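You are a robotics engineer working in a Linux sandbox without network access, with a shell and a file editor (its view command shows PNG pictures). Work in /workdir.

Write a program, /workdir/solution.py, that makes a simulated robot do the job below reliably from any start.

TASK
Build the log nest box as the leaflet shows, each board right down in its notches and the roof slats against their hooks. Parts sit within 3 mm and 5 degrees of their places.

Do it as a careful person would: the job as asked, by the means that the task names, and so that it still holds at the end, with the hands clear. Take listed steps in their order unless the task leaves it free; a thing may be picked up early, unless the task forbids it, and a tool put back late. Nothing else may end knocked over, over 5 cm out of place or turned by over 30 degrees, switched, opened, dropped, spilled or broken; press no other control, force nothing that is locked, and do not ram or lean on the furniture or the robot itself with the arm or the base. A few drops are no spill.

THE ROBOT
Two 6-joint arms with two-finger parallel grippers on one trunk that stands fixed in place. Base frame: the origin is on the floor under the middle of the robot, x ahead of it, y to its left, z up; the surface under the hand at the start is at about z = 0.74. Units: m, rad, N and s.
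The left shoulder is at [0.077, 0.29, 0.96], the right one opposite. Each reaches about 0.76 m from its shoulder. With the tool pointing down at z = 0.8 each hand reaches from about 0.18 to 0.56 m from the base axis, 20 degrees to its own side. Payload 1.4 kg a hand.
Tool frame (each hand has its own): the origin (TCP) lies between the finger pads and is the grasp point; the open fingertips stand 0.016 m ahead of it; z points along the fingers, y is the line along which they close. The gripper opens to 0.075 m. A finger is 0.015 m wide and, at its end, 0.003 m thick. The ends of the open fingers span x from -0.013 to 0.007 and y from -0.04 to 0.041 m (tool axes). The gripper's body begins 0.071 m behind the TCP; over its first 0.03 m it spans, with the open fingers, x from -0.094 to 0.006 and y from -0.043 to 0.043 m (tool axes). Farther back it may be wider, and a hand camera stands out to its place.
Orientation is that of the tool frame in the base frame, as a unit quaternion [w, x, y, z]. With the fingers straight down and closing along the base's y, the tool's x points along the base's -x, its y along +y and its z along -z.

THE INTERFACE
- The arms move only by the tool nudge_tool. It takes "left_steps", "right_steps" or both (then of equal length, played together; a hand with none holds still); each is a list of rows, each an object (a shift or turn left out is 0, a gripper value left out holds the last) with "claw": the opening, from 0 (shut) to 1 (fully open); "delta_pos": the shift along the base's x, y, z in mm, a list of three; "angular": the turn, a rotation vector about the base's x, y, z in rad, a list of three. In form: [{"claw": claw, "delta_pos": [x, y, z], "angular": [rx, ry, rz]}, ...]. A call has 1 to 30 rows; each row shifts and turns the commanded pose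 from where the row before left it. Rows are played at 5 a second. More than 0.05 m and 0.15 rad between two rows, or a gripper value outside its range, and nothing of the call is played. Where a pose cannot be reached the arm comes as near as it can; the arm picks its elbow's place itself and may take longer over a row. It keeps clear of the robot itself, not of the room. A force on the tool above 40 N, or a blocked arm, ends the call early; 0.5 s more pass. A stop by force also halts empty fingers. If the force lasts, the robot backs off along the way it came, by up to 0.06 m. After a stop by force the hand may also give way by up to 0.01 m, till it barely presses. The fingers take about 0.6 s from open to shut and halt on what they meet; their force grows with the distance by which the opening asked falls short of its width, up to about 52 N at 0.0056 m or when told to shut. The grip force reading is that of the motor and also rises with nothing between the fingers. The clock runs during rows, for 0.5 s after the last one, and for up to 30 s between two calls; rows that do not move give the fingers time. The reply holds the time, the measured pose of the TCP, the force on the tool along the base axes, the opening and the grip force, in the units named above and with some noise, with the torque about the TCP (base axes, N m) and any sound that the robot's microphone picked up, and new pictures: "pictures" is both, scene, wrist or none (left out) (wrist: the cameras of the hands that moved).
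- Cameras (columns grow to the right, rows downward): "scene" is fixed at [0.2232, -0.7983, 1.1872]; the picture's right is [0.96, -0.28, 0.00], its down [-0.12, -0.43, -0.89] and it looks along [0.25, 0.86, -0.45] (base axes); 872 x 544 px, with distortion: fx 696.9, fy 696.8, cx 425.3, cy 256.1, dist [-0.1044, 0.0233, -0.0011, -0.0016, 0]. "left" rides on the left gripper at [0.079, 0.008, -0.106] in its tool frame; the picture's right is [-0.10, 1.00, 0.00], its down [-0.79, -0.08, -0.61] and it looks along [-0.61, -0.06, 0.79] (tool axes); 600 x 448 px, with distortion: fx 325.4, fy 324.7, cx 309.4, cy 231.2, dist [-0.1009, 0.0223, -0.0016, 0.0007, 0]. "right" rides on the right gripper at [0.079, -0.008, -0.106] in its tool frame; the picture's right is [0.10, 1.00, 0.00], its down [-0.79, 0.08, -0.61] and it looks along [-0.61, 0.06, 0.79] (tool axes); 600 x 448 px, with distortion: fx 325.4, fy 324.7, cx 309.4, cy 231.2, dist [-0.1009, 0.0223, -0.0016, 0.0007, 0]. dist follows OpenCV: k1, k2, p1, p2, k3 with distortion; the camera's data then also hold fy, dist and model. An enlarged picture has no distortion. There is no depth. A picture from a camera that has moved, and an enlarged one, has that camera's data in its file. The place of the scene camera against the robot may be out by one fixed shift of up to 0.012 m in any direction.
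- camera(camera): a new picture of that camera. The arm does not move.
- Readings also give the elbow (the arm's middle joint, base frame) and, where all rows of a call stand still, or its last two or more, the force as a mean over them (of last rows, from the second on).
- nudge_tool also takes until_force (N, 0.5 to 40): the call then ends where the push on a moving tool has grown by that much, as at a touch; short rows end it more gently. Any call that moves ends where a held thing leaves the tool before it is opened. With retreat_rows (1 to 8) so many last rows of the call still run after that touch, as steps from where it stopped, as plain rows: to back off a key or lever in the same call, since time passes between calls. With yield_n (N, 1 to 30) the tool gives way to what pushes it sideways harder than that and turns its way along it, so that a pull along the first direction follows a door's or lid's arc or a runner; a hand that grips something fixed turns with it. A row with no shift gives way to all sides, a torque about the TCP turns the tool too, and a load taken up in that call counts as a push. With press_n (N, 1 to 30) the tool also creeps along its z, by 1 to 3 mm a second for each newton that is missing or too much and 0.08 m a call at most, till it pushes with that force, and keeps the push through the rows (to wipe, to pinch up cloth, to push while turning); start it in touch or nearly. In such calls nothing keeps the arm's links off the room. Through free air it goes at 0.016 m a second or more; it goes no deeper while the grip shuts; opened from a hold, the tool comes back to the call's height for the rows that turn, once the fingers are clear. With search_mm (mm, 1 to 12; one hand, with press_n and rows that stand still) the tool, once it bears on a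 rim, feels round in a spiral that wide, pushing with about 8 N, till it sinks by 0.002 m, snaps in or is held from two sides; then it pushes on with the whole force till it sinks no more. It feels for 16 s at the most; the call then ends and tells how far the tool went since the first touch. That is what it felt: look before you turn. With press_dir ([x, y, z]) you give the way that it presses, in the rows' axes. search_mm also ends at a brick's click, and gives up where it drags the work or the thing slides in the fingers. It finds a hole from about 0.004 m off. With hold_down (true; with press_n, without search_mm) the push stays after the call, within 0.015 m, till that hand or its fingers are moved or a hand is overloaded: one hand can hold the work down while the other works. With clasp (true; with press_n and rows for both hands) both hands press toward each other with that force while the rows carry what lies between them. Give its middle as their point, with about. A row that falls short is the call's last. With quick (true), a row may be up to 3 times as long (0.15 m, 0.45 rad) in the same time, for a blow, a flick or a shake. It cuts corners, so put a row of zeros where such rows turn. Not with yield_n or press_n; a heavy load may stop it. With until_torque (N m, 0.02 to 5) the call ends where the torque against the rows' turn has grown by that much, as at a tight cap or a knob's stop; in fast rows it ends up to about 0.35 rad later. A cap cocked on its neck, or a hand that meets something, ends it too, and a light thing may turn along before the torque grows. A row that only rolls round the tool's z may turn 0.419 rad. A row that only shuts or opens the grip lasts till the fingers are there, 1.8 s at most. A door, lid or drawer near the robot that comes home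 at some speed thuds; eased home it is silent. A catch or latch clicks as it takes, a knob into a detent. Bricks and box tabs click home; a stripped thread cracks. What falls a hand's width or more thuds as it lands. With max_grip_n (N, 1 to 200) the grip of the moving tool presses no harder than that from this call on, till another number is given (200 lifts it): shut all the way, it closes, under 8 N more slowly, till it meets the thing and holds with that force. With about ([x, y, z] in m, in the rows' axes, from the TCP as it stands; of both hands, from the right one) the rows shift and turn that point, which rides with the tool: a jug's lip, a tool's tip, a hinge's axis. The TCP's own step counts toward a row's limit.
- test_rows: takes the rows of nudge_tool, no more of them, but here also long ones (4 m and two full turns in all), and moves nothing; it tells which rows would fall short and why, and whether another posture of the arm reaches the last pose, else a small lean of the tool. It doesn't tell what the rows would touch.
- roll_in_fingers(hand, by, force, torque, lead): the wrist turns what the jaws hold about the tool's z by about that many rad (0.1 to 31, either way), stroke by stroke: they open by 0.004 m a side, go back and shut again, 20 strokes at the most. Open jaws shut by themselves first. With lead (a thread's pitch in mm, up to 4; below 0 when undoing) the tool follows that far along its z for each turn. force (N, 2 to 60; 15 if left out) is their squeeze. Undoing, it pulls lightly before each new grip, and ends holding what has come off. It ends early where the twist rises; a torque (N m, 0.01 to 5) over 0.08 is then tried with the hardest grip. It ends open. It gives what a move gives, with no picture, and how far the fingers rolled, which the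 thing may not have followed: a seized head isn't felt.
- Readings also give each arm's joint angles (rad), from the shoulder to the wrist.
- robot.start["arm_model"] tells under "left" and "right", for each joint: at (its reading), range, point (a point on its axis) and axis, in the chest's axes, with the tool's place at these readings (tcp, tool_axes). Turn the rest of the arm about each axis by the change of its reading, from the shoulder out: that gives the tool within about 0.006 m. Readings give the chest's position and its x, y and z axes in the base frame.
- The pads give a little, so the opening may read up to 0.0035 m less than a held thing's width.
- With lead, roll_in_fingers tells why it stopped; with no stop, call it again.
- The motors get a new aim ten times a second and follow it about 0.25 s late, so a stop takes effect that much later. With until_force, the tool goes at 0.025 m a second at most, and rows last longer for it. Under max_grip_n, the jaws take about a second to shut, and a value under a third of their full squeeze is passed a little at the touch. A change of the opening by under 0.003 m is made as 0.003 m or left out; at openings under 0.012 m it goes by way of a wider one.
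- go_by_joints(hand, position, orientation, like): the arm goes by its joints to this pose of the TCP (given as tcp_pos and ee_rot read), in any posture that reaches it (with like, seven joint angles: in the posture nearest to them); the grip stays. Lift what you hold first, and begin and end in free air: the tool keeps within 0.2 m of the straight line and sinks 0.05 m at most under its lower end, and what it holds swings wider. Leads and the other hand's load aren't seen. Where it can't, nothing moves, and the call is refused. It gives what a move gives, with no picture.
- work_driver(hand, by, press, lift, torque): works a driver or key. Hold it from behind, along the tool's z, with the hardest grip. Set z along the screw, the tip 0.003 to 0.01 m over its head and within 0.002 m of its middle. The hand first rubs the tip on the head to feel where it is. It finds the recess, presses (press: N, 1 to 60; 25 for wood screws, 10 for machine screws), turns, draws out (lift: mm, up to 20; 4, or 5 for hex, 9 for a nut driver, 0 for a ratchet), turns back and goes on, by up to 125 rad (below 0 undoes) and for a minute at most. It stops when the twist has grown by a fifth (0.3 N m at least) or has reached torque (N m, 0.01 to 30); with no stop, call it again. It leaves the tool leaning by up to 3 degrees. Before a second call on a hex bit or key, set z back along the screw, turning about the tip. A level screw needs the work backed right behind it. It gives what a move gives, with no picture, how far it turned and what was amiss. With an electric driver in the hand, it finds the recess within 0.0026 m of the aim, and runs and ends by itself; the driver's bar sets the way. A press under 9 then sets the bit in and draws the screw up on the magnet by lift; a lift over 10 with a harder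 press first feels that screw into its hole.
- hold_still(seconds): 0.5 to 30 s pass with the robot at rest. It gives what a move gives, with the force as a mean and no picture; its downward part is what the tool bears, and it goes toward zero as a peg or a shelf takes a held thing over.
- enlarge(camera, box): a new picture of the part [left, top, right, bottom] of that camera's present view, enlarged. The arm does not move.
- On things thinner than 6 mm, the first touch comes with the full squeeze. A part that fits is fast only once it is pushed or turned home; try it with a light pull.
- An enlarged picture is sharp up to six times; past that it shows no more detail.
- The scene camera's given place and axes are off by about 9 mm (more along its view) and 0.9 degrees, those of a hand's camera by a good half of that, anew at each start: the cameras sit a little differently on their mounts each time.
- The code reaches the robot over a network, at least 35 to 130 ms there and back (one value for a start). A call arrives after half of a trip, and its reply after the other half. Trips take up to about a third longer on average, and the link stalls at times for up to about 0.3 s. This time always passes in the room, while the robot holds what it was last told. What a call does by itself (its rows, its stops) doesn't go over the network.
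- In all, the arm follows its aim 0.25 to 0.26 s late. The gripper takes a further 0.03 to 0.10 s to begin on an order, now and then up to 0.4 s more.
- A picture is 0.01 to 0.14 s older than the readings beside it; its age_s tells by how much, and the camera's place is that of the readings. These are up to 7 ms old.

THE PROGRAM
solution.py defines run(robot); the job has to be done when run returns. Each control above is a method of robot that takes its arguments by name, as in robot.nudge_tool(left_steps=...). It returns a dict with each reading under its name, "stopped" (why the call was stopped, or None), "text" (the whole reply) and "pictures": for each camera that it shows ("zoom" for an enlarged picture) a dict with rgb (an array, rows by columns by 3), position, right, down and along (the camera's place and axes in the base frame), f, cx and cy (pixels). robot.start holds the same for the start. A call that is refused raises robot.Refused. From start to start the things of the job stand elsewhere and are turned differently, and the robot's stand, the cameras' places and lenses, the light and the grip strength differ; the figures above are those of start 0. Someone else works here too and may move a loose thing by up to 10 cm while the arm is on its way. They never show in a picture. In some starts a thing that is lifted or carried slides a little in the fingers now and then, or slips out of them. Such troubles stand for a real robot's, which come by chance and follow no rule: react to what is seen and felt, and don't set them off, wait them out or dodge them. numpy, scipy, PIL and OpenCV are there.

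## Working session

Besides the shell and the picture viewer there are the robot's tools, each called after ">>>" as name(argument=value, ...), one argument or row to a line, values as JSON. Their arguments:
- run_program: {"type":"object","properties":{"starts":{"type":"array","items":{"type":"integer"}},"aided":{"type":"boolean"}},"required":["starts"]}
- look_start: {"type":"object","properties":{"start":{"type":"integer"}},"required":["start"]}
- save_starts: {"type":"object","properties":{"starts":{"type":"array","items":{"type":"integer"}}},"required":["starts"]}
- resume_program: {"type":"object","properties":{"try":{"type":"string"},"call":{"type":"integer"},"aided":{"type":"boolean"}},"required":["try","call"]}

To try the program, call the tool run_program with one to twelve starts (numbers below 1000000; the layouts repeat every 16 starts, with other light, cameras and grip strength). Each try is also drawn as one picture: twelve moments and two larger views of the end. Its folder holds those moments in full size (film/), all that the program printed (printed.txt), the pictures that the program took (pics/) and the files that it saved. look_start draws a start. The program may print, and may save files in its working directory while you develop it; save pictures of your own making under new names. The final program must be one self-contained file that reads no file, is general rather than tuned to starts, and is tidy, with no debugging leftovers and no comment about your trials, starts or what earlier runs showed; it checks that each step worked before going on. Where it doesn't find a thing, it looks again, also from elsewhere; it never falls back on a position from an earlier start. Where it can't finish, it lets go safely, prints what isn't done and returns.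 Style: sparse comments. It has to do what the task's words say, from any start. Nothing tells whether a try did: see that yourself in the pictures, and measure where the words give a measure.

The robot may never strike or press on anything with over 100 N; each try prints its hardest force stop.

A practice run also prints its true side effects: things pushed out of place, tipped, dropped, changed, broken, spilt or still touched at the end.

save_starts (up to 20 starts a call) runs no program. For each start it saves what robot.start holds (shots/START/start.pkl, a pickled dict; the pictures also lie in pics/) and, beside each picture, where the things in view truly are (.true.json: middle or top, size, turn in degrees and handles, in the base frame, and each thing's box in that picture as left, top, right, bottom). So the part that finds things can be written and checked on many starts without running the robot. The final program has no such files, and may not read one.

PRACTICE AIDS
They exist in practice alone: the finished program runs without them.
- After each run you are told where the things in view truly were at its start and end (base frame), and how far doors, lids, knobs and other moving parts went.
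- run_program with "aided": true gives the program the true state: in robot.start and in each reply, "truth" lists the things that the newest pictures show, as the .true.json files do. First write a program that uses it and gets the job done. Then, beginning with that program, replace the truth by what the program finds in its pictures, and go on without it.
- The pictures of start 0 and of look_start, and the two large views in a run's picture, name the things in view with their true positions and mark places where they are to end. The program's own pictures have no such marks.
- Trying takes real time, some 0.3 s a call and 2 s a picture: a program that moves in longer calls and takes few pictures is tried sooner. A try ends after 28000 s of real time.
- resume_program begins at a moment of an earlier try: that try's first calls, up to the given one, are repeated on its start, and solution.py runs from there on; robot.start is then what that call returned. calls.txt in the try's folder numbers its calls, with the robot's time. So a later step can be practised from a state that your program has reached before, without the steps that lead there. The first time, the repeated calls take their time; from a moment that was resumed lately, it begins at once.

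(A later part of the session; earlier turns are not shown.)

```bash
cd /workdir && cat src/e_arm.py
```

```text
# ---------------------------------------------------------------- one arm

class Slipped(Exception):
    """A step did not go as planned; the scene has to be looked at again."""


class Arm:
    """Moves one hand to true poses. Its errors: joint offsets, sag per N m, backlash, the base's place, and the rest."""
    OFFSET, SAG, LASH, BASE, REST = slice(0, 6), slice(6, 12), slice(12, 18), slice(18, 24), slice(24, 30)
    USUAL = 1e-3 * np.ravel([[0, 0, 0, 55, 0, 0], [0, 0.8, 1, 12, 4, 0], [-2, 0, 0, 0, -1, 0], [15, 0, -2, 0, -7, 0], [0] * 6])
    SPREAD = 1e-3 * np.ravel([[20, 15, 15, 35, 50, 50], [0, 1, 1.5, 6, 5, 0], [1.5, 0, 0, 0, 1, 1], [7, 7, 6, 6, 6, 0],
                              [1.2, 1.2, 1.2, 5, 5, 5]])
    parent = None

    def __init__(self, robot, side, belief):
        start = robot.start
        self.robot, self.side, self.belief = robot, side, belief
        self.sign = 1 if side == "left" else -1
        self.chain = Chain(start["arm_model"][side], start["chest position"])
        self.errors, self.lash, self.trim = self.USUAL.copy(), np.zeros(6), np.zeros(6)
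        self.held, self.width, self.mat, self.setbacks, self.adrift = None, 0.0, (None, 0), [], False
        self.read = self.command = self.reading(start)
        self.q, self.gap, self.T = self.chain.inverse(self.read), start[side + "_finger_gap"], self.truly(self.read)
        self.mount = inv(self.read) @ camera_pose(start["pictures"][side])
        belief.add(self, np.diag(self.SPREAD ** 2))
        self.camera = belief.add(Body(None, self.T @ self.mount, self), scatter((3, 3, 7), 0.35, self.mount))
        first = View(start["pictures"][side], self.camera)
        self.lens = first.f, first.centre, first.size

    def reading(self, reply):
        return pose(reply[self.side + "_tcp_pos"], Rotation.from_quat(np.roll(reply[self.side + "_ee_rot"], -1)).as_matrix())

    def load(self, q):
        """Roughly the torque that gravity puts on each joint."""
        T, points, axes = self.chain.frames(q)
        places = np.array([points[1:3].mean(0), points[2:4].mean(0), points[4], apply(T, [-0.04, 0, -0.12])])
        weights = np.outer([13.0, 9.0, 4.5, 10.0], -Z)
        return np.array([np.cross(places[k:] - p, weights[k:]).sum(0) @ a for k, p, a in zip((0, 0, 1, 2, 3, 3), points, axes)])

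    def bent(self, q):
        return q + self.errors[self.OFFSET] + self.errors[self.SAG] * self.load(q) + self.errors[self.LASH] * self.lash

    def truly(self, read):
        q = self.chain.inverse(read)
        T = nudged(read, difference(self.chain.forward(self.bent(q)), self.chain.forward(q)))
        return nudged(T, carry(T[:3, 3] - self.chain.point[0]) @ self.errors[self.BASE] + self.errors[self.REST])

    def aim(self, T):
        """What the readings say when the tool is truly at T."""
        read = T
        for _ in range(3):
            read = nudged(read, difference(T, self.truly(read)))
        return read

    def joints_for(self, T):
        """Roughly the joint readings at any array of true poses, and the reach that each leaves to spare."""
        q, reach = self.chain.solve(pose(-self.errors[self.BASE][:3]) @ T)
        return q - self.bent(self.q) + self.q, reach

    def poses_for(self, q):
        return pose(self.errors[self.BASE][:3]) @ self.chain.forward(q + self.bent(self.q) - self.q)

    def slack(self, T, spare=0.012):
        """How far true poses stay from the joints' ends, from the shoulder, and from a straight elbow."""
        q, reach = self.joints_for(T)
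        out = np.linalg.norm((T @ np.r_[self.chain.wrist_in_tool, 1])[..., :2] - self.chain.point[0, :2], axis=-1)
        # The robot limits the joints by their readings; their stops limit the true angles.
        error = self.bent(self.q) - self.q
        low, high = self.chain.low + np.maximum(0.02 - error, 0), self.chain.high - np.maximum(0.02 + error, 0)
        return np.min([reach - spare, out - 0.17, 0.2 * np.minimum(q - low, high - q).min(-1)], 0)

    def reluctance(self, T):
        """A cost for tool poses like those at which something has gone wrong before."""
        gaps = [np.linalg.norm((T - bad)[..., :3, :] * [4, 4, 4, 70], axis=(-2, -1)) for bad in self.setbacks]
        return sum(5 * np.exp(-gap ** 2 / 2) for gap in gaps)

    @property
    def hand(self):
        return Body(make_hand(round(self.gap / MM)), self.T)

    def bodies(self, T):
        """The hand and the forearm with the tool at T."""
        return [Body(self.hand.shape, T)] + [Body(LIMB, pose(p)) for p in self.chain.forearm(T[None])[:, 0]]

    def levers(self):
        T, points, axes = self.chain.frames(self.bent(self.q))
        J = np.c_[np.cross(axes, T[:3, 3] - points), axes].T
        return np.c_[J, J * self.load(self.q), J * self.lash, carry(T[:3, 3] - points[0]), np.eye(6)]

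    def correct(self, d):
        self.errors += d

    def refresh(self):
        self.T = self.truly(self.read)

    def sense(self, read):
        """Takes a new reading; the part of the error that no joint explains fades with the way gone."""
        d, q = difference(read, self.read), self.chain.inverse(read)
        keep = np.ones(30)
        keep[self.REST] = math.exp(-norm(d[:3]) / 0.2 - norm(d[3:]))
        self.errors *= keep
        self.belief.blur(self, np.diag(self.SPREAD ** 2 * (1 - keep ** 2)), keep)
        self.lash = np.clip(self.lash + (q - self.q) / 0.004, -1, 1)
        self.read, self.q = read, q
        self.belief.refresh()

    def flex(self, mm, degrees):
        """Allows for bending that the readings don't show."""
        self.belief.blur(self, block_diag(np.zeros((24, 24)), scatter(mm, degrees)))

    def view(self, spot=None):
        """A new picture of all that the camera sees, or of what is around a spot."""
        f, centre, size = self.lens
        box = np.array([[0, 0], size])
        if spot is not None:
            ray = apply(inv(self.camera.T), spot)
            half = min(0.125 * f / ray[2], size[1] / 2)
            box = np.clip(centre + f * ray[:2] / ray[2], half, size - half) + [[-half], [half]]
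        picture = self.robot.enlarge(camera=self.side, box=box.astype(int).ravel().tolist())["pictures"]["zoom"]
        self.sense(camera_pose(picture) @ inv(self.mount))
        view = View(picture, self.camera, self.hand.shape)
        self.mat = view.balance(*self.mat)
        return view

    def play(self, poses, gap=None, **options):
        """Runs through commanded poses, a row each. Returns why it stopped early, if it did."""
        for first in range(0, len(poses), 30):
            rows, command = [], self.command
            for T in poses[first:first + 30]:
                d, command = difference(T, command), T
                rows.append({"delta_pos": (d[:3] / MM).tolist(), "angular": d[3:].tolist()})
                if gap is not None:
                    rows[-1]["claw"] = min(gap / 0.075, 1.0)
            reply = self.robot.nudge_tool(**{self.side + "_steps": rows}, **options)
            self.command, self.gap = command, reply[self.side + "_finger_gap"]
            self.sense(self.reading(reply))
            if reply["stopped"] or "out of reach" in reply["text"]:
                self.command, self.adrift = self.read, not reply["stopped"]
                return reply["stopped"] or "out of reach"
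        return None

    def anchor(self):
        """After a row has fallen short, the robot's own aim is not known; this sets it anew."""
        if not self.adrift:
            return
        goal = self.chain.feasible(self.read)
        quaternion, like = np.roll(Rotation.from_matrix(goal[:3, :3]).as_quat(), 1), np.insert(self.q, 2, 0)
        with contextlib.suppress(self.robot.Refused):
            reply = self.robot.go_by_joints(hand=self.side, position=goal[:3, 3].tolist(),
                                            orientation=quaternion.tolist(), like=like.tolist())
            self.sense(self.reading(reply))
            self.command, self.adrift = self.read if reply["stopped"] else goal, False

    def rows(self, joints, step):
        """Commanded poses along straight legs in joint space, easing in and out of the whole way."""
        joints = np.array(joints)
        fine = np.vstack([np.linspace(a, b, 8, endpoint=False) for a, b in zip(joints, joints[1:])] + [joints[-1]])
        poses = self.chain.forward(fine)
        moves = np.array([difference(b, a) for a, b in zip(poses, poses[1:])])
        way = np.cumsum(np.maximum(np.linalg.norm(moves[:, :3], axis=1) / step, np.linalg.norm(moves[:, 3:], axis=1) / 0.13))
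        count = int(way[-1] + 1.7)
        sizes = np.minimum(1.0, 0.55 * (1 + np.minimum(np.arange(count), np.arange(count)[::-1])))
        sizes = sizes if sizes.sum() >= way[-1] else np.r_[sizes[:1], 1.0, sizes[1:]]
        marks = np.cumsum(sizes) / sizes.sum() * way[-1]
        return self.chain.forward(np.transpose([np.interp(marks, np.r_[0, way], column) for column in fine.T]))

    def move(self, *stations, step=0.04, gap=None):
        """Goes through true poses by the joints."""
        self.trim = np.zeros(6)
        self.anchor()
        joints = self.chain.limited(np.array([self.command] + [self.aim(T) for T in stations]))
        return self.play(self.rows(joints, step), gap)

    def glide(self, *stations, step=0.012, gap=None, **options):
        """Goes through true poses in straight lines."""
        self.anchor()
        poses = [self.command]
        for T in stations:
            goal = nudged(self.aim(T), self.trim)
            d = difference(goal, poses[-1])
            poses += between(poses[-1], goal, 1 + int(max(norm(d[:3]), 0.25 * norm(d[3:])) / step))
        if DEBUG: norm(self.chain.feasible(poses[-1]) - poses[-1]) > 0.002 and DEBUG('  CLIPPED', difference(self.chain.feasible(poses[-1]), poses[-1]) / np.repeat([MM, DEG], 3))
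        return self.play(self.chain.feasible(np.array(poses[1:])), gap, **options)

    def miss(self, T):
        d = difference(T, self.T)
        return norm(d[:3] * [1, 1, 0.4]) + 0.04 * norm(d[3:])

    def allow_for_lag(self, gain=1.0, axes=(0, 1, 2, 3, 4, 5)):
        """Lets later glides make up for how far friction and weight now keep the tool from its command."""
        self.trim[list(axes)] = np.clip(gain * difference(self.command, self.read), -0.012, 0.012)[list(axes)]

    def line_up(self, T, heights):
        """Comes down toward a true pose by these heights, until the tool is on the line that leads there."""
        for height in heights:
            self.allow_for_lag()
            self.glide(raised(T, height * MM))
            d = difference(T, self.T)
            aside = np.cross(d[:3], (raised(T, 1.0) - T)[:3, 3])
            if DEBUG: DEBUG('  line', height, d[:3] @ (T @ self.held.local)[:3, :3] / MM, d[3:] / DEG)
            if math.hypot(norm(aside), 0.05 * d[5]) < 0.0007:
                break
        self.allow_for_lag(0.9)

    def grip(self, gap, **options):
        return self.play([self.command], gap, **options)
```

```bash
cd /workdir && cat src/f_bench.py
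```

```text
# ---------------------------------------------------------------- finding and following the parts

ON_MAT, ANYHOW = scatter((30, 30, 0.3), (0.25, 0.25, 15)), scatter((30, 30, 8), (6, 6, 15))

CELL, CORNER, SPAN = 0.005, np.array([0.1, -0.45]), (120, 180)
CELLS = np.c_[CORNER + CELL * (np.indices(SPAN).reshape(2, -1).T + 0.5), np.full(np.prod(SPAN), MAT)]


def turning(mm):
    return scatter((mm, 0.5, mm), (1, 1.5 * mm, 1))


def sliding(part):
    held = isinstance(part.parent, Arm)
    return scatter((28, 0.3, 0.3), 0.3, part.local) + (scatter((3, 0, 3), (0, 3, 0)) if held else scatter((1, 1, 0), (0, 0, 1)))


class Bench:
    """The parts that have been seen, kept up to date from the hands' cameras."""

    def __init__(self, robot):
        self.belief = Belief()
        self.arms = [Arm(robot, side, self.belief) for side in ("left", "right")]
        self.votes, self.site, self.last_lost = np.zeros(len(CELLS)), np.eye(4), None

    @property
    def parts(self):
        return [t for t in self.belief.sizes if isinstance(t, Body) and t.shape in KIT]

    def other(self, arm):
        return self.arms[arm is self.arms[0]]

    def surroundings(self, view):
        return self.parts + [self.other(view.camera.parent).hand]

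    def attach(self, part, parent, local, covariance):
        """From now on the part rides on this parent, or on nothing."""
        self.belief.drop(part)
        part.parent, part.local = parent, local
        self.belief.add(part, covariance)
        self.belief.refresh()

    def family(self, body):
        return [body] + [p for p in self.parts if p.parent is body]

    def buried(self, part):
        return bool(part.slot) and any(p.slot and min(p.slot.stage, 6) > part.slot.stage for p in self.parts)

    def fit(self, view, bodies, others):
        """Fits camera and bodies to the picture without yet believing it; returns their covariance."""
        means, covariance, _ = self.belief.prior([view.camera] + bodies)
        return solve(view, bodies, others, means, covariance)

    def align(self, view, bodies, others, move_camera):
        """A coarse search, for when the bodies may show many pixels from where they are expected."""
        edges = Edges(view, bodies, others)
        if not len(edges.owner):
            return
        lead = bodies[np.bincount(edges.owner, edges.weight).argmax()]
        covariance = self.belief.between(lead, view.camera)
        reach = np.sqrt(np.trace(covariance[:3, :3]) + 0.003 * np.trace(covariance[3:, 3:]))
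        if reach * view.f / norm(lead.T[:3, 3] - view.eye) > 4:
            motion = likeliest_motion(edges, lead.T, covariance)
            riding = [p for p in self.parts if p.parent is view.camera.parent]
            for thing in [view.camera] + riding if move_camera else bodies:
                thing.T = (inv(motion) if move_camera else motion) @ thing.T

    def see_fingers(self, view):
        """Finds where the camera really sits on its hand."""
        hand, arm = view.hand, view.camera.parent
        fingers, view.hand = self.belief.add(Body(hand, arm.T, arm), scatter(0.3, 0.1)), None
        self.align(view, [fingers], [], True)
        covariance = self.fit(view, [fingers], [])
        if Edges(view, [fingers]).agreement()[0] > 0.5:
            self.belief.absorb([view.camera, fingers], covariance)
        self.belief.drop(fingers)
        self.belief.refresh()
        view.hand = hand

    def follow(self, view):
        """Fits the known parts to a picture. Returns those it confirms and those it contradicts."""
        parts, others, doubted = self.parts, self.surroundings(view), []
        due = Edges(view, parts, others).tally()[0] if parts else []
        seen = [p for p, d in zip(parts, due) if d > 4]
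        while seen:
            self.belief.refresh()
            fixed = [p for p in seen if not isinstance(p.parent, Arm)]
            for group in [fixed] + [[p] for p in seen if p not in fixed or p.parent and self.belief.spread(p) > 0.003]:
                if group:
                    self.align(view, group, others, group is fixed)
            covariance = self.fit(view, seen, others)
            leads = [p.parent if self.buried(p) else p for p in seen]
            due, shown = np.array(Edges(view, seen, others).tally()) @ [[a is b for a in leads] for b in leads]
            if DEBUG: VERBOSE and DEBUG('  follow', *['%s %.0f/%.0f' % (p.shape.name[-5:], s, d) for p, d, s in zip(seen, due, shown)])
            poor = [s < 0.35 * d or s < 0.6 * d and purity(view, self.family(p), others) < 0.35 for p, d, s in zip(leads, due, shown)]
            if not any(poor):
                self.belief.absorb([view.camera] + seen, covariance)
                for part, gain in zip(seen, shown - 0.5 * due):
                    part.trust = min(part.trust + gain, 100)
                break
            doubted += [p for p, bad, d in zip(leads, poor, due) if bad and d > 15]
            seen = [p for p, bad in zip(seen, poor) if not bad]
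        self.belief.refresh()
        return seen, [p for p in dict.fromkeys(doubted) if not any(q.parent is p and q.slot for q in seen)]

    def relocate(self, view, part, spreads, share, way=0.0):
        """Seeks a part all over some spreads. Takes the best place some way off where over this share of its edges shows."""
        family, others, before, start = self.family(part), self.surroundings(view), self.belief.P, part.T
        things, trials = [view.camera] + family, []
        for spread in spreads:
            self.belief.P = before.copy()
            self.belief.blur(part, spread)
            self.align(view, family, others, False)
            covariance = self.fit(view, family, others)
            due, shown = np.sum(Edges(view, family, others).tally(), 1)
            if DEBUG: (not way or norm((part.T - start)[:3, 3]) > way and shown > share * due - 3) and DEBUG('  slid' if way else '  refind', part.shape.name, part.T, shown, due, share, (part.T - start)[:3, 3] / MM)
            if shown > share * due + 3 + 3 * (share < 0.6) and norm((part.T - start)[:3, 3]) >= way and purity(view, family, others) > 0.5:
                trials.append((shown - share * due, self.belief.P, [t.T for t in things], covariance))
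            self.belief.refresh()
        self.belief.P = before
        if trials:
            _, self.belief.P, poses, covariance = max(trials, key=lambda t: t[0])
            for thing, T in zip(things, poses):
                thing.T = T
            self.belief.absorb(things, covariance)
        return bool(trials)

    def refind(self, view, part):
        """Seeks a part that does not show where it was thought to be."""
        if isinstance(part.parent, Arm):
            spreads = [turning(5), turning(12)]
        elif part.shape is FLOOR:
            spreads = [scatter((k, k, 0.1), (0.1, 0.1, 2 + k / 6)) for k in (8, 18, 35, 50)]
        else:
            spreads = [scatter(7, 6)]
        return self.relocate(view, part, spreads + [sliding(part)], 0.48 if isinstance(part.parent, Arm) else 0.6)

    def recheck(self, view, part):
        """A part that has slid along its length still shows its long edges, so its ends are tried elsewhere, too."""
        due, shown = np.sum(Edges(view, [part], self.surroundings(view)).tally(), 1)
        share = shown / (due + 1e-9)
        if isinstance(part.parent, Arm):
            spreads = [turning(5)] * int(share < 0.62 and due > 30) + [sliding(part)] * int(due > 60)
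            self.relocate(view, part, spreads, max(share + 0.08, 0.5), 0.003)
        elif part.shape is not FLOOR and (due > 60 or not part.parent):
            self.relocate(view, part, [sliding(part)], max(share + 0.03, 0.6), 0.005)

    def rate(self, view, body, others):
        """How far the picture speaks for a fitted body; nothing if it speaks against it."""
        edges = Edges(view, [body], others)
        (whole, ends), pure = edges.agreement(), purity(view, [body], others)
        if DEBUG: VERBOSE and DEBUG('  rate', body.shape.name, body.T, whole, ends, pure, edges.weight.sum())
        likely = whole > 0.6 and ends > 0.42 and pure > 0.7 and not other_side_up(view, body, others)
        return (whole * pure - 0.4) * edges.weight.sum() * likely, whole * pure

    def try_out(self, view, shape, T, rest):
        """Fits a guessed part, on the mat if that will do, else at any height. Keeps it if the picture bears it out."""
        flat, trials = level(*T[:2, 3], MAT, heading(T @ inv(rest))) @ rest, []
        rivals = [p for p in self.parts if overlap(Body(shape, T), p)]
        others = [p for p in self.parts if p not in rivals]
        if any(p.shape is shape or p.parent for p in rivals):
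            return False
        for covariance, handicap in ((ON_MAT, 1.0), (ANYHOW, 0.85)):
            body = self.belief.add(Body(shape, flat), covariance)
            body.T = T
            self.fit(view, [body], others)
            fitted = self.fit(view, [body], others)
            rating, share = self.rate(view, body, others)
            rivals = [p for p in self.parts if p is not body and overlap(body, p)]
            if rating > sum(p.trust for p in rivals) and not any(p.parent for p in rivals):
                trials.append((rating * handicap, covariance, body.T, view.camera.T, fitted, rivals))
            self.belief.drop(body)
            self.belief.refresh()
            if not 0.25 < share < 0.8:
                break
        if trials:
            rating, covariance, T, camera, fitted, rivals = max(trials, key=lambda t: t[0])
            body = self.belief.add(Body(shape, flat), covariance)
            body.T, body.trust, view.camera.T = T, rating, camera
            self.belief.absorb([view.camera, body], fitted)
            if DEBUG: DEBUG('found', shape.name, body.T, rating, len(rivals))
            for rival in rivals:
                self.forget(rival)
        return bool(trials)

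    def forget(self, part):
        if DEBUG: DEBUG('lost', part.shape.name, part.T)
        self.last_lost = part.T[:3, 3]
        for body in self.family(part):
            self.belief.drop(body)

    def unexplained(self, view, segment):
        """The tones beside a straight edge, unless known parts or the hand account for it."""
        across = np.diff(segment, axis=0)[0, ::-1] * [1, -1]
        pixels = np.linspace(*segment, 7)[1:-1, None] + np.outer((-3, 3), across / norm(across))
        hit = cast(view.eye, view.rays(pixels.reshape(-1, 2)), self.parts + view.riders)[1].reshape(5, 2) >= 0
        return np.median(view.lookup(pixels), 0)[hit.mean(0) < 0.5] if hit.any(1).mean() < 0.7 else np.zeros((0, 3))

    def guesses(self, view, shapes):
        """Likely poses of parts on the straight edges that no known part explains, best first."""
        found, slides = [], np.arange(-0.066, 0.067, 0.003)
        for segment in view.segments:
            spot = view.ground(view.rays(segment.mean(0)), MAT + 0.02)
            if not (0.1 < spot[0] < 0.75 and abs(spot[1]) < 0.65) or norm(spot - view.eye) > 0.6:
                continue
            tones = self.unexplained(view, segment)
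            for shape, rest in [(s, rest) for s in shapes if alike(tones, s.shades[0]).any() for rest in s.rests]:
                for T, along in resting_guesses(view, segment, shape, rest, MAT):
                    moves = np.outer(slides, along)[:, None]
                    cover = view.patches[shape][view.halved(apply(T, shape.skin[::3]) + moves)].mean(1)
                    if cover.max() > 0.55:
                        edges = Edges(view, [Body(shape, T)], spacing=9.0)
                        scores = edges.scores(edges.points() + moves) * cover * (edges.weight.sum() > 10)
                        T = pose(moves[scores.argmax(), 0]) @ T
                        if view.frames(shape, T):
                            found.append((scores.max(), shape, T, rest, segment))
        return sorted(found, key=lambda g: -g[0])

    def discover(self, view, shapes):
        """Adds the parts of these shapes that the picture shows and that are not known yet."""
        camera, failed = view.camera.T, []
        for score, shape, T, rest, segment in self.guesses(view, shapes):
            if score < 0.12 or len(failed) > 12:
                break
            again = any(r is rest and norm(T[:3, 3] - p) < 0.012 for r, p in failed)
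            if again or not len(self.unexplained(view, segment)):
                continue
            if not self.try_out(view, shape, T, rest):
                failed.append((rest, T[:3, 3]))
            elif norm(rotvec(view.camera.T @ inv(camera))) > DEG:
                return self.discover(view, shapes)

    def missing(self):
        return [s for s in KIT if sum(p.shape is s and p.trust > 15 for p in self.parts) < s.count]

    def prune(self):
        """Forgets what was barely seen, and the least trusted of a kind that there are too many of."""
        for shape in KIT:
            ranked = sorted((p for p in self.parts if p.shape is shape), key=lambda p: (not p.parent, -p.trust))
            for rank, part in enumerate(ranked):
                if not part.parent and (rank >= shape.count or part.trust < 15):
                    self.forget(part)

    def chart(self, view):
        """Notes where the picture shows bare mat."""
        pixels, depth = view.project(CELLS)
        shown = np.flatnonzero(view.inside(pixels) & (depth > 0) & (np.linalg.norm(CELLS - view.eye, axis=1) < 0.45))
        shown = shown[cast(view.eye, CELLS[shown] - view.eye, self.surroundings(view) + view.riders)[1] < 0]
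        if len(shown):
            patch = view.lookup(pixels[shown][:, None] + 3.0 * (np.indices((3, 3)).reshape(2, -1).T - 1)) @ SHADE
            bare = np.all(np.abs(patch.mean(1)) < [0.9, 0.035, 0.035], 1) & (np.ptp(patch[..., 0], axis=1) < 0.14)
            weight = np.minimum((0.3 / depth[shown]) ** 2, 3)
            self.votes[shown] = self.votes[shown] * 0.85 ** weight + np.where(bare, weight, -weight)

    def bare(self, part, poses):
        """The share of a part's outline that would be over bare mat at each of these poses."""
        away = part.shape.distance(apply(inv(part.T), CELLS + 0.005 * Z)).reshape(SPAN) + (part.T[2, 2] < math.cos(DEG))
        free = (self.votes.reshape(SPAN) > 0) | (away < 0.002)
        free |= (cv2.morphologyEx(free.astype(np.uint8), cv2.MORPH_CLOSE, np.ones((3, 3))) > 0) & (away < 0.012)
        points = np.kron([[1], [1.06]], part.shape.skin) @ poses[:, :2, :3].transpose(0, 2, 1) + poses[:, None, :2, 3]
        return free[tuple(((points - CORNER) / CELL).astype(int).clip(0, np.subtract(SPAN, 1)).T)].mean(0)

    def inland(self, poses):
        """How far poses are inside the mat's outline."""
        mat = cv2.morphologyEx((self.votes > 0).reshape(SPAN).astype(np.uint8), cv2.MORPH_OPEN, np.ones((2, 2)))
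        sides = ConvexHull(CELLS[mat.ravel() >= mat.max(), :2]).equations
        return -(poses[:, :2, 3] @ sides[:, :2].T + sides[:, 2]).max(1)

    def peril(self, poses):
        """A cost for holding a part where it would fall off the table or onto the house."""
        gaps = [np.linalg.norm(poses[:, :2, 3] - p.T[:2, 3], axis=1) for p in self.parts if p.shape is FLOOR]
        return 80 * np.maximum(0.07 - self.inland(poses), 0) + sum(25 * np.maximum(0.19 - gap, 0) for gap in gaps)

    def watch(self, arm, part):
        """Takes an enlarged picture of one part from afar. Returns whether it shows where the part is."""
        arm.flex(0.1, 0.03)
        view = arm.view(part.T[:3, 3] - 0.01 * Z)
        seen, doubted = self.follow(view)
        if part in seen and isinstance(part.parent, Arm):
            self.recheck(view, part)
        return part in seen or part in doubted and self.refind(view, part)

    def look(self, arm, search=False, fingers=False, focus=None):
        """Takes a picture and brings all up to date. Returns the parts that it confirms."""
        view = arm.view()
        if fingers:
            self.see_fingers(view)
        seen, doubted = self.follow(view)
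        for part in sorted(doubted, key=lambda p: bool(p.parent)):
            if part in seen or part not in self.parts:
                continue
            if (part.parent in seen or part.parent not in doubted) and self.refind(view, part):
                seen += self.family(part)
            elif part.parent or len(self.family(part)) > 1:
                part.doubts += 1
            else:
                self.forget(part)
                search = True
        for part in dict.fromkeys(seen):
            part.doubts = 0
            if not part.parent and other_side_up(view, part, self.surroundings(view)):
                self.forget(part)
                search = True
            elif part is focus or part is arm.held:
                self.recheck(view, part)
        if search:
            self.discover(view, KIT if fingers else self.missing())
        self.chart(view)
        return [p for p in seen if p in self.parts]
```

```bash
cd /workdir && cat src/g_plan.py
```

```text
# ---------------------------------------------------------------- the house, and ways to take hold of its parts

Slot = collections.namedtuple("Slot", "shape local stage spare", defaults=[0.0])
Grasp = collections.namedtuple("Grasp", "tool width opening cost")
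Hold = collections.namedtuple("Hold", "arm grasp twin")

LEANS = {0: 0.1, -10: 0.0, -20: 0.1, -30: 0.4, -38: 0.9, -46: 2.0, 10: 0.5, 20: 1.0, 30: 1.6, 38: 2.6}
HOVER, HANDOVER, HOPELESS = 0.045, 6.0, 40.0


def make_slots():
    """Where the parts belong on the floor, in the leaflet's order."""
    slots = []
    for k in range(5):
        board = shift(y=52 * MM, z=(34.8 + 20 * k) * MM)
        slots += [Slot(BOARD, turn(Z * (90 * (k + 1) + side) * DEG) @ board, k) for side in (0, 180)]
    slots += [Slot(GABLE, shift(y=side * MM, z=115 * MM), 5) for side in (52, -52)]
    for stage, up, spare in ((6, 19, 3.5), (7, 57, 7)):
        slat = shift(72 * MM, 0, 132 * MM) @ turn(Y * 35 * DEG) @ shift(-up * MM) @ turn(Z * 90 * DEG)
        slots += [Slot(SLAT, turn(Z * side * DEG) @ slat, stage, spare * MM) for side in (0, 180)]
    return slots + [Slot(RIDGE, shift(z=159.8 * MM) @ turn(Z * 90 * DEG), 8)]


def make_grasps(width, places, margins, rolls=(0,), yaws=(0,), leans=LEANS, cost=0.0, rank=0.2):
    """Grasps with the fingertips at (x, y, z) mm, in a part's axes rolled about its length, at various leans of the hand."""
    hands = {lean: shift(z=0.06 * MM * abs(lean)) @ DOWN @ turn(Y * lean * DEG) @ shift(-1.5 * MM, 0, -16 * MM) for lean in leans}
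    return [Grasp(turn(X * roll * DEG) @ pose(np.array(place) * MM) @ turn(Z * yaw * DEG) @ hands[lean],
                  width * MM, min(width + margin, 75) * MM, cost + LEANS[lean] + rank * k + (margins[0] - margin) * 0.08)
            for (k, place), margin, roll, yaw, lean in itertools.product(enumerate(places), margins, rolls, yaws, leans)]


def make_ends(width, x, z, margins):
    """Grasps at a part's end, which leave room for the other hand."""
    return [grasp for side, leans in ((-x, (-20, -30, -38, -46)), (x, (0, 10, 20, 30)))
            for grasp in make_grasps(width, [(side, 0, z)], margins, leans=leans, cost=0.5)]


def make_pickups():
    """Grasps that are good only for lifting a part that has fallen over and passing it to the other hand."""
    pick, both = functools.partial(make_grasps, cost=0.5, rank=0), (0, 180)
    ears = [(x, y, -3) for y in (17, -21) for x in (65.25, -65.25)]
    return {
        BOARD: (pick(39.5, [(x, 0, -4) for x in (36, -36, 65, -65)], (18, 10), [-90])
                + pick(13.5, ears[:2], (9,), [-90], [90], (0, 10, 20, 30), cost=1.5)
                + pick(13.5, ears[2:], (9,), [-90], [90], (-20, -30, -38), cost=1.5)),
        GABLE: pick(62.8, [(9, -31.4, -4), (-9, -31.4, -4)], (12,), [-90], both),
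        SLAT: pick(38, [(x, 0, -8) for x in (40, -40, 62, -62)], (18, 9), [180]),
        RIDGE: (pick(12.5, [(x, -31, 10) for x in (40, -40, 62, -62)], (16,), [-90], both)
                + pick(12, [(36, 0, -16), (-36, 0, -16)], (20,), [180])),
    }


def make_shoves(shape, side):
    """Places at a resting part's rear end from which the fingertips can push it along, or to one side."""
    shoves, tip = [], shift(z=16 * MM)
    for rest in shape.rests:
        corners = apply(rest, shape.corners) / MM
        low, high = corners.min(0), corners.max(0)
        middle, width = (low[1] + high[1]) / 2, high[1] - low[1]
        places = [(low[0] + (9 if side else -gap), middle - side * (width / 2 + gap), min(0.3 * high[2], 12)) for gap in (15, 9, 22)]
        grasps = [] if side else make_grasps(0, places[:1], (round(0.45 * width), 0), yaws=(0, 180))
        for grasp in make_grasps(0, places, (0,), yaws=range(0, 360, 45), leans=(0, -20, -38, 20), cost=1.5):
            grasps += [grasp._replace(tool=grasp.tool @ tip @ turn(X * cant * DEG) @ inv(tip)) for cant in (0, 30, -30)]
        shoves += [grasp._replace(tool=inv(rest) @ grasp.tool) for grasp in grasps]
    return shoves


def pushed(T, side, way):
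    """The motion of a part at T whose rear end is pushed this far."""
    along = T[:3, 0] * [1, 1, 0]
    pivot = pose(T[:3, 3] + 0.07 * along)
    return pivot @ turn(Z * -side * way / 0.13) @ inv(pivot) if side else pose(way * along)


SLOTS = make_slots()
GRASPS = {
    FLOOR: make_grasps(12, [(x, y, 17.5) for x in (-15, 10) for y in (52, -52)], (20,)),
    BOARD: make_grasps(12, [(-15, 0, -3), (0, 0, -3), (-30, 0, -3), (15, 0, -3)], (22,)),
    GABLE: make_grasps(12, [(-27, 0, 20), (24, 0, 20), (-38, 0, 16)], (22,)),
    SLAT: make_grasps(38, [(-15, 0, -1.5), (0, 0, -1.5), (-32, 0, -1.5), (15, 0, -1.5)], (18, 9)),
    RIDGE: make_grasps(42, [(-15, 0, 25.5), (0, 0, 25.5), (-32, 0, 25.5), (20, 0, 25.5)], (18, 9)),
}
ENDS = {BOARD: make_ends(12, 56, -5, (22,)), GABLE: make_ends(12, 52, 12, (22,)),
        SLAT: make_ends(38, 56, -2, (18, 9)), RIDGE: make_ends(42, 56, 23, (18,))}
PICKUPS = {shape: GRASPS[shape] + ENDS[shape] + more for shape, more in make_pickups().items()}
SHOVES = {side: {shape: make_shoves(shape, side) for shape in PICKUPS} for side in (0, 1, -1)}


def tool_poses(shape, T, grasps):
    """The tool's pose for every twin pose of a part and every grasp."""
    return T[..., None, None, :, :] @ shape.twins[:, None] @ np.array([g.tool for g in grasps])


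def raised(T, height):
    """Tool poses backed off as nearly upward as the fingers can slide along what lies between them."""
    away = Z - T[..., :3, 1] * T[..., 2:3, 1]
    T = T.copy()
    T[..., :3, 3] += height * away / (np.linalg.norm(away, axis=-1, keepdims=True) + 1e-9)
    return T


def backed(T, way):
    return T @ shift(z=-way)


def lowest(shape, poses):
    return (poses[..., 2, :3] @ shape.corners.T).min(-1) + poses[..., 2, 3]


def overreach(shape, poses):
    """How far a shape goes into the space behind the mat, where the leaflet leans."""
    return np.maximum(-lowest(shape, turn(Y * 63 * DEG) @ shift(-0.57, 0, -MAT) @ poses), 0)


def room_for(arm, hand, tools, obstacles):
    """How far the hand and the forearm stay from the obstacles at each of these poses."""
    room, forearm = clearance(hand, tools, obstacles), arm.chain.forearm(tools)
    for body in obstacles:
        points = apply(inv(body.T), forearm.reshape(-1, 3))
        room = np.minimum(room, body.shape.distance(points).reshape(forearm.shape[:2]).min(0) - 0.04)
    # The robot guards its trunk by its readings, not by where the hand truly is.
    return np.minimum(room, clearance(hand, arm.chain.forward(arm.joints_for(tools)[0]), [Body(TRUNK, np.eye(4))]))


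def strain(arm, tools, least=0.003):
    """What it costs the arm to come down to each of these tool poses, for all that its reach says."""
    slack = np.minimum(arm.slack(tools), arm.slack(raised(tools, HOVER)) + 0.002)
    cost = 40 * np.maximum(0.025 - slack, 0) + arm.reluctance(tools)
    return np.where((slack > least) & (tools[..., 2, 2] < -0.5), cost, np.inf)


def crowding(arm, gap, tools, obstacles, ground=MAT, least=0.003):
    """The same for the room around the hand."""
    hand, way = make_hand(round(gap / MM)), np.concatenate([raised(tools, h) for h in (0, 0.02, HOVER)])
    room = room_for(arm, hand, way, obstacles).reshape(3, -1).min(0)
    cost = 120 * np.maximum(0.012 - room, 0) + 30 * overreach(hand, tools)
    return np.where((room > least) & (lowest(hand, tools) > ground - 0.002), cost, np.inf)


def reach_costs(arm, shape, T, table=GRASPS, least=0.003):
    return np.array([g.cost for g in table[shape]]) + strain(arm, tool_poses(shape, T, table[shape]), least)


def grasp_costs(arm, shape, T, obstacles, table=GRASPS):
    """What each twin pose and grasp of a part at T costs this arm."""
    costs, tools = reach_costs(arm, shape, T, table), tool_poses(shape, T, table[shape])
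    openings = np.array([g.opening for g in table[shape]])
    for gap in set(openings):
        which = np.isfinite(costs) & (openings == gap)
        if which.any():
            costs[which] += crowding(arm, gap, tools[which], obstacles, min(lowest(shape, T), MAT))
    return costs


def transfer_costs(picks, places):
    """The cost of bringing each part to each slot, from each arm's costs by grasp at both ends."""
    direct = [(a[:, None, :b.shape[-1]] + b[..., None, :, :]).min(-1) for a, b in zip(picks, places)]
    passed = np.min(picks, (0, -1))[:, None] + np.min(places, (0, -1))[..., None, :] + HANDOVER
    return np.minimum(np.min(direct + [passed], 0), HOPELESS)


def site_costs(arms, sites, parts):
    """How awkward the building would be with the floor at each of these sites."""
    total = np.zeros(len(sites))
    for shape in (BOARD, GABLE, SLAT, RIDGE):
        some = [p for p in parts if p.shape is shape]
        if not some:
            continue
        slots = sites[:, None] @ np.array([s.local for s in SLOTS if s.shape is shape])
        picks = [np.array([grasp_costs(arm, shape, p.T, [], PICKUPS).min(0) for p in some]) for arm in arms]
        chunks = np.array_split(slots, 1 + len(slots) // 40)
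        places = [np.concatenate([reach_costs(arm, shape, c, least=0.008).min(-2) for c in chunks]) for arm in arms]
        total += [c[linear_sum_assignment(c)].sum() for c in transfer_costs(picks, places)]
        total += HOPELESS * np.isinf(np.min(places, (0, 3))).sum(1)
        for part in some:
            points = apply(part.T, np.outer((-0.05, 0, 0.05), X))[None] - sites[:, None, :3, 3]
            room = np.linalg.norm(np.maximum(np.abs(points @ sites[:, :3, :2]) - FLOOR.high[:2], 0), axis=2).min(1)
            total += 8 * (np.maximum((0.045 if shape is BOARD else 0.075) - room, 0) / 0.025) ** 2
    return total


def closeness(shape, local, gap):
    """What each twin pose and grasp costs a second hand for its nearness to one that holds the part at `local`."""
    meets = tool_poses(shape, local, GRASPS[shape] + ENDS[shape])
    hand = make_hand(round(GRASPS[shape][0].opening / MM))
    first = [Body(make_hand(round(gap / MM) + 12), backed(np.eye(4), way)) for way in (0, HOVER)]
    apart = np.min([clearance(hand, backed(meets.reshape(-1, 4, 4), way), first) for way in (0, HOVER)], 0)
    return np.where(apart > 0.016, 150 * (0.03 - apart), np.inf).reshape(meets.shape[:2])


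@functools.lru_cache(None)
def passes(shape):
    return np.array([closeness(shape, inv(g.tool), g.width).min(0) + g.cost + HANDOVER for g in ENDS[shape]])


def hold_costs(shape, places):
    """Adds to each arm's costs of placing by each grasp those of holding the part at an end and passing it on."""
    costs = np.c_[places, np.full((2, len(ENDS[shape])), np.inf)]
    for _ in range(3):
        costs = np.c_[places, (passes(shape) + costs[::-1, None]).min(2)]
    return costs


def find_meeting(giver, taker, shape, local, costs, obstacles, peril):
    """Where one hand can pass a part that it holds at `local` to the other: the cost, its pose there, and the new hold."""
    grasps = GRASPS[shape] + ENDS[shape]
    meets, hand = tool_poses(shape, local, grasps), make_hand(round(grasps[0].opening / MM))
    spots = RANDOM.uniform([0.3, -0.22, 0.88], [0.5, 0.22, 1.08], (16000, 3))
    poses = pose(spots, Rotation.from_quat(RANDOM.standard_normal((len(spots), 4))).as_matrix())
    poses = poses[giver.slack(poses) > 0.025]
    options, risks = [], peril(poses @ local) + 5 * (poses[:, 2, 3] - 0.9)
    for twin, g in zip(*np.unravel_index(np.argsort(costs, None)[:24], costs.shape)):
        ends = [(giver, poses), (taker, poses @ meets[twin, g])]
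        slack = np.min([arm.slack(backed(T, way)) for arm, T in ends for way in (0, HOVER)], 0)
        total = costs[twin, g] + risks + 25 * np.maximum(0.07 - slack, 0)
        total += sum(T[:, 2, 2] + 1 + arm.reluctance(T) for arm, T in ends)
        options += [(total[k], twin, g, k) for k in np.flatnonzero((slack > 0.025) & np.isfinite(total))]
    for cost, twin, g, k in sorted(options)[:150]:
        mine, yours = (np.array([T, backed(T, 2 * HOVER)]) for T in (poses[k], poses[k] @ meets[twin, g]))
        room = [room_for(giver, hand, mine, obstacles + taker.bodies(yours[0])[1:]), clearance(shape, mine @ local, obstacles),
                room_for(taker, hand, yours, obstacles + giver.bodies(mine[0])[1:])]
        if np.min(room) > 0.025 and lowest(hand, np.r_[mine, yours]).min() > MAT + 0.08:
            return cost, poses[k], Hold(taker, grasps[g], shape.twins[twin])
    return np.inf, None, None


def viewpoints(arm, spot, distances, tilts, count):
    """Random tool poses from which the camera looks at a spot past the fingers."""
    R = Rotation.from_euler("ZYZ", RANDOM.uniform(*zip((-math.pi, math.pi), tilts, (-math.pi, math.pi)), (count, 3))).as_matrix()
    eyes = spot + RANDOM.uniform(*distances, (count, 1)) * R[:, :, 2]
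    return pose(eyes, R) @ DOWN @ turn(X * -18 * DEG) @ inv(arm.camera.local)


def best_viewpoint(arm, tools, costs, obstacles):
    hand, costs = make_hand(75), costs + arm.reluctance(tools) + 0.15 * np.linalg.norm(arm.joints_for(tools)[0] - arm.q, axis=1)
    free = (arm.slack(tools) > 0.012) & (lowest(hand, tools) > MAT + 0.1) & (overreach(hand, tools) == 0)
    usable = np.flatnonzero(free & np.isfinite(costs))
    usable = usable[np.argsort(costs[usable])[:80]]
    usable = usable[room_for(arm, hand, tools[usable], obstacles) > 0.025] if len(usable) else usable
    return (costs[usable[0]], tools[usable[0]]) if len(usable) else (np.inf, None)


def find_vantage(arm, spot, distance, obstacles):
    """The cost of looking steeply down on a spot, and the tool's pose for it."""
    tools = viewpoints(arm, spot, (distance, 1.5 * distance), (0, 0.8), 3000)
    back = (tools @ arm.camera.local)[:, :3, 3] - spot
    ranges = np.linalg.norm(back, axis=1)
    return best_viewpoint(arm, tools, 2 * np.arccos(back[:, 2] / ranges) ** 2 + 2 * ranges / distance, obstacles)


def find_outlook(arm, part, obstacles):
    """A tool pose, well off to the arm's own side, from which the camera sees all of a part at a low angle, and not end on."""
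    points = apply(part.T, part.shape.corners)
    spot = points.mean(0)
    tools = np.concatenate([[arm.T], viewpoints(arm, spot, (0.3, 0.54), (0.85, 1.3), 20000)])
    cameras = tools @ arm.camera.local
    rays, back = (points - cameras[:, None, :3, 3]) @ cameras[:, :3, :3], cameras[:, :3, 3] - spot
    framed = np.all(np.abs(rays[..., :2] + [0, 0.35] * rays[..., 2:]) < [0.85, 0.32] * rays[..., 2:], (1, 2))
    aside = arm.sign * (tools[:, 1, 3] - spot[1])
    rise, flank = [Z, np.cross(Z, part.T[:3, 0])] @ back.T / np.linalg.norm(back, axis=1)
    costs = 25 * (rise - 0.4) ** 2 + 12 * np.maximum(0.4 - np.abs(flank), 0)
    costs += 15 * np.maximum(0.34 - aside, 0) + 25 * np.maximum(0.06 - arm.slack(tools), 0)
    costs[0] -= 2
    return best_viewpoint(arm, tools, np.where(framed & (aside > 0.12), costs, np.inf), obstacles)[1]


def find_route(arm, goal, hand, obstacles, inland, tries=0):
    """Stations on a short way to the goal that keeps the hand and what it holds clear of everything."""
    def room(poses):
        space, low = room_for(arm, hand, poses, obstacles), lowest(hand, poses)
        if arm.held:
            carried = poses @ arm.held.local
            space = np.minimum(space, clearance(arm.held.shape, carried, obstacles))
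            low = np.minimum(low, lowest(arm.held.shape, carried))
        return space, low

    def clear(i, j):
        poses = arm.poses_for(np.linspace(joints[i], joints[j], 2 + int(lengths[i, j] * 2.5)))
        gone = np.linalg.norm((poses[:, None] - ends)[..., :2, :] @ [0.06, 0, 0, 1], axis=2)
        space, low = room(poses)
        return (np.all(space > np.minimum(0.022 - 0.003 * tries, (end_space - 0.002 + 0.3 * gone).min(1)))
                and np.all(low > np.minimum(MAT + 0.07 - 0.008 * tries, (end_low - 0.004 + 0.5 * gone).min(1))))

    ends = np.array([arm.T, goal])
    end_space, end_low = room(ends)
    nodes = [away(T, way) for T in ends for way in (0.03, 0.06, 0.1) for away in (raised, backed)]
    for share, straight, lift, pull, tilt in RANDOM.uniform([-0.6, 0, 0, -0.03, -0.1], [1.6, 1, 0.2, 0.1, 0.6], (240 + 100 * tries, 5)):
        shares = np.clip([1 - share, share], 0, 1)
        T = arm.poses_for(shares @ arm.joints_for(ends)[0])
        T[:3, 3] += straight * (shares @ ends[:, :3, 3] - T[:3, 3])
        out = (T[:3, 3] - arm.chain.point[0]) * [1, 1, 0]
        jitter = tries * RANDOM.standard_normal(6) * [0.015, 0.015, 0.015, 0.08, 0.08, 0.15]
        nodes.append(nudged(T, np.r_[lift * Z - pull * out / norm(out), tilt * np.cross(out, Z) / norm(out)] + jitter))
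    nodes = np.array(nodes)
    if arm.held:
        nodes = nodes[inland(nodes @ arm.held.local) > min(0.06, *inland(ends @ arm.held.local)) - 0.01 - 0.03 * tries]
    nodes = np.concatenate([ends, nodes[arm.slack(nodes, 0.002) > 0.004]])
    nodes = nodes[room(nodes)[0] >= min(0.02, end_space.min())][:76]
    joints = arm.joints_for(nodes)[0]
    lengths = 1 + np.linalg.norm((joints[:, None] - joints) * [10, 9, 8, 6, 6, 5], axis=2)
    checked = set()
    for _ in range(300):
        before = shortest_path(lengths, indices=1, return_predecessors=True)[1]
        if before[0] < 0:
            break
        path = [0]
        while path[-1] != 1:
            path.append(before[path[-1]])
        blocked = next((leg for leg in zip(path, path[1:]) if leg not in checked and (checked.add(leg) or not clear(*leg))), None)
        if blocked is None:
            return nodes[path[1:]]
        lengths[blocked] = lengths[blocked[::-1]] = np.inf
    if tries < 4:
        return find_route(arm, goal, hand, obstacles, inland, tries + 1)
    raise Slipped(f"no clear way for the {arm.side} hand")
```

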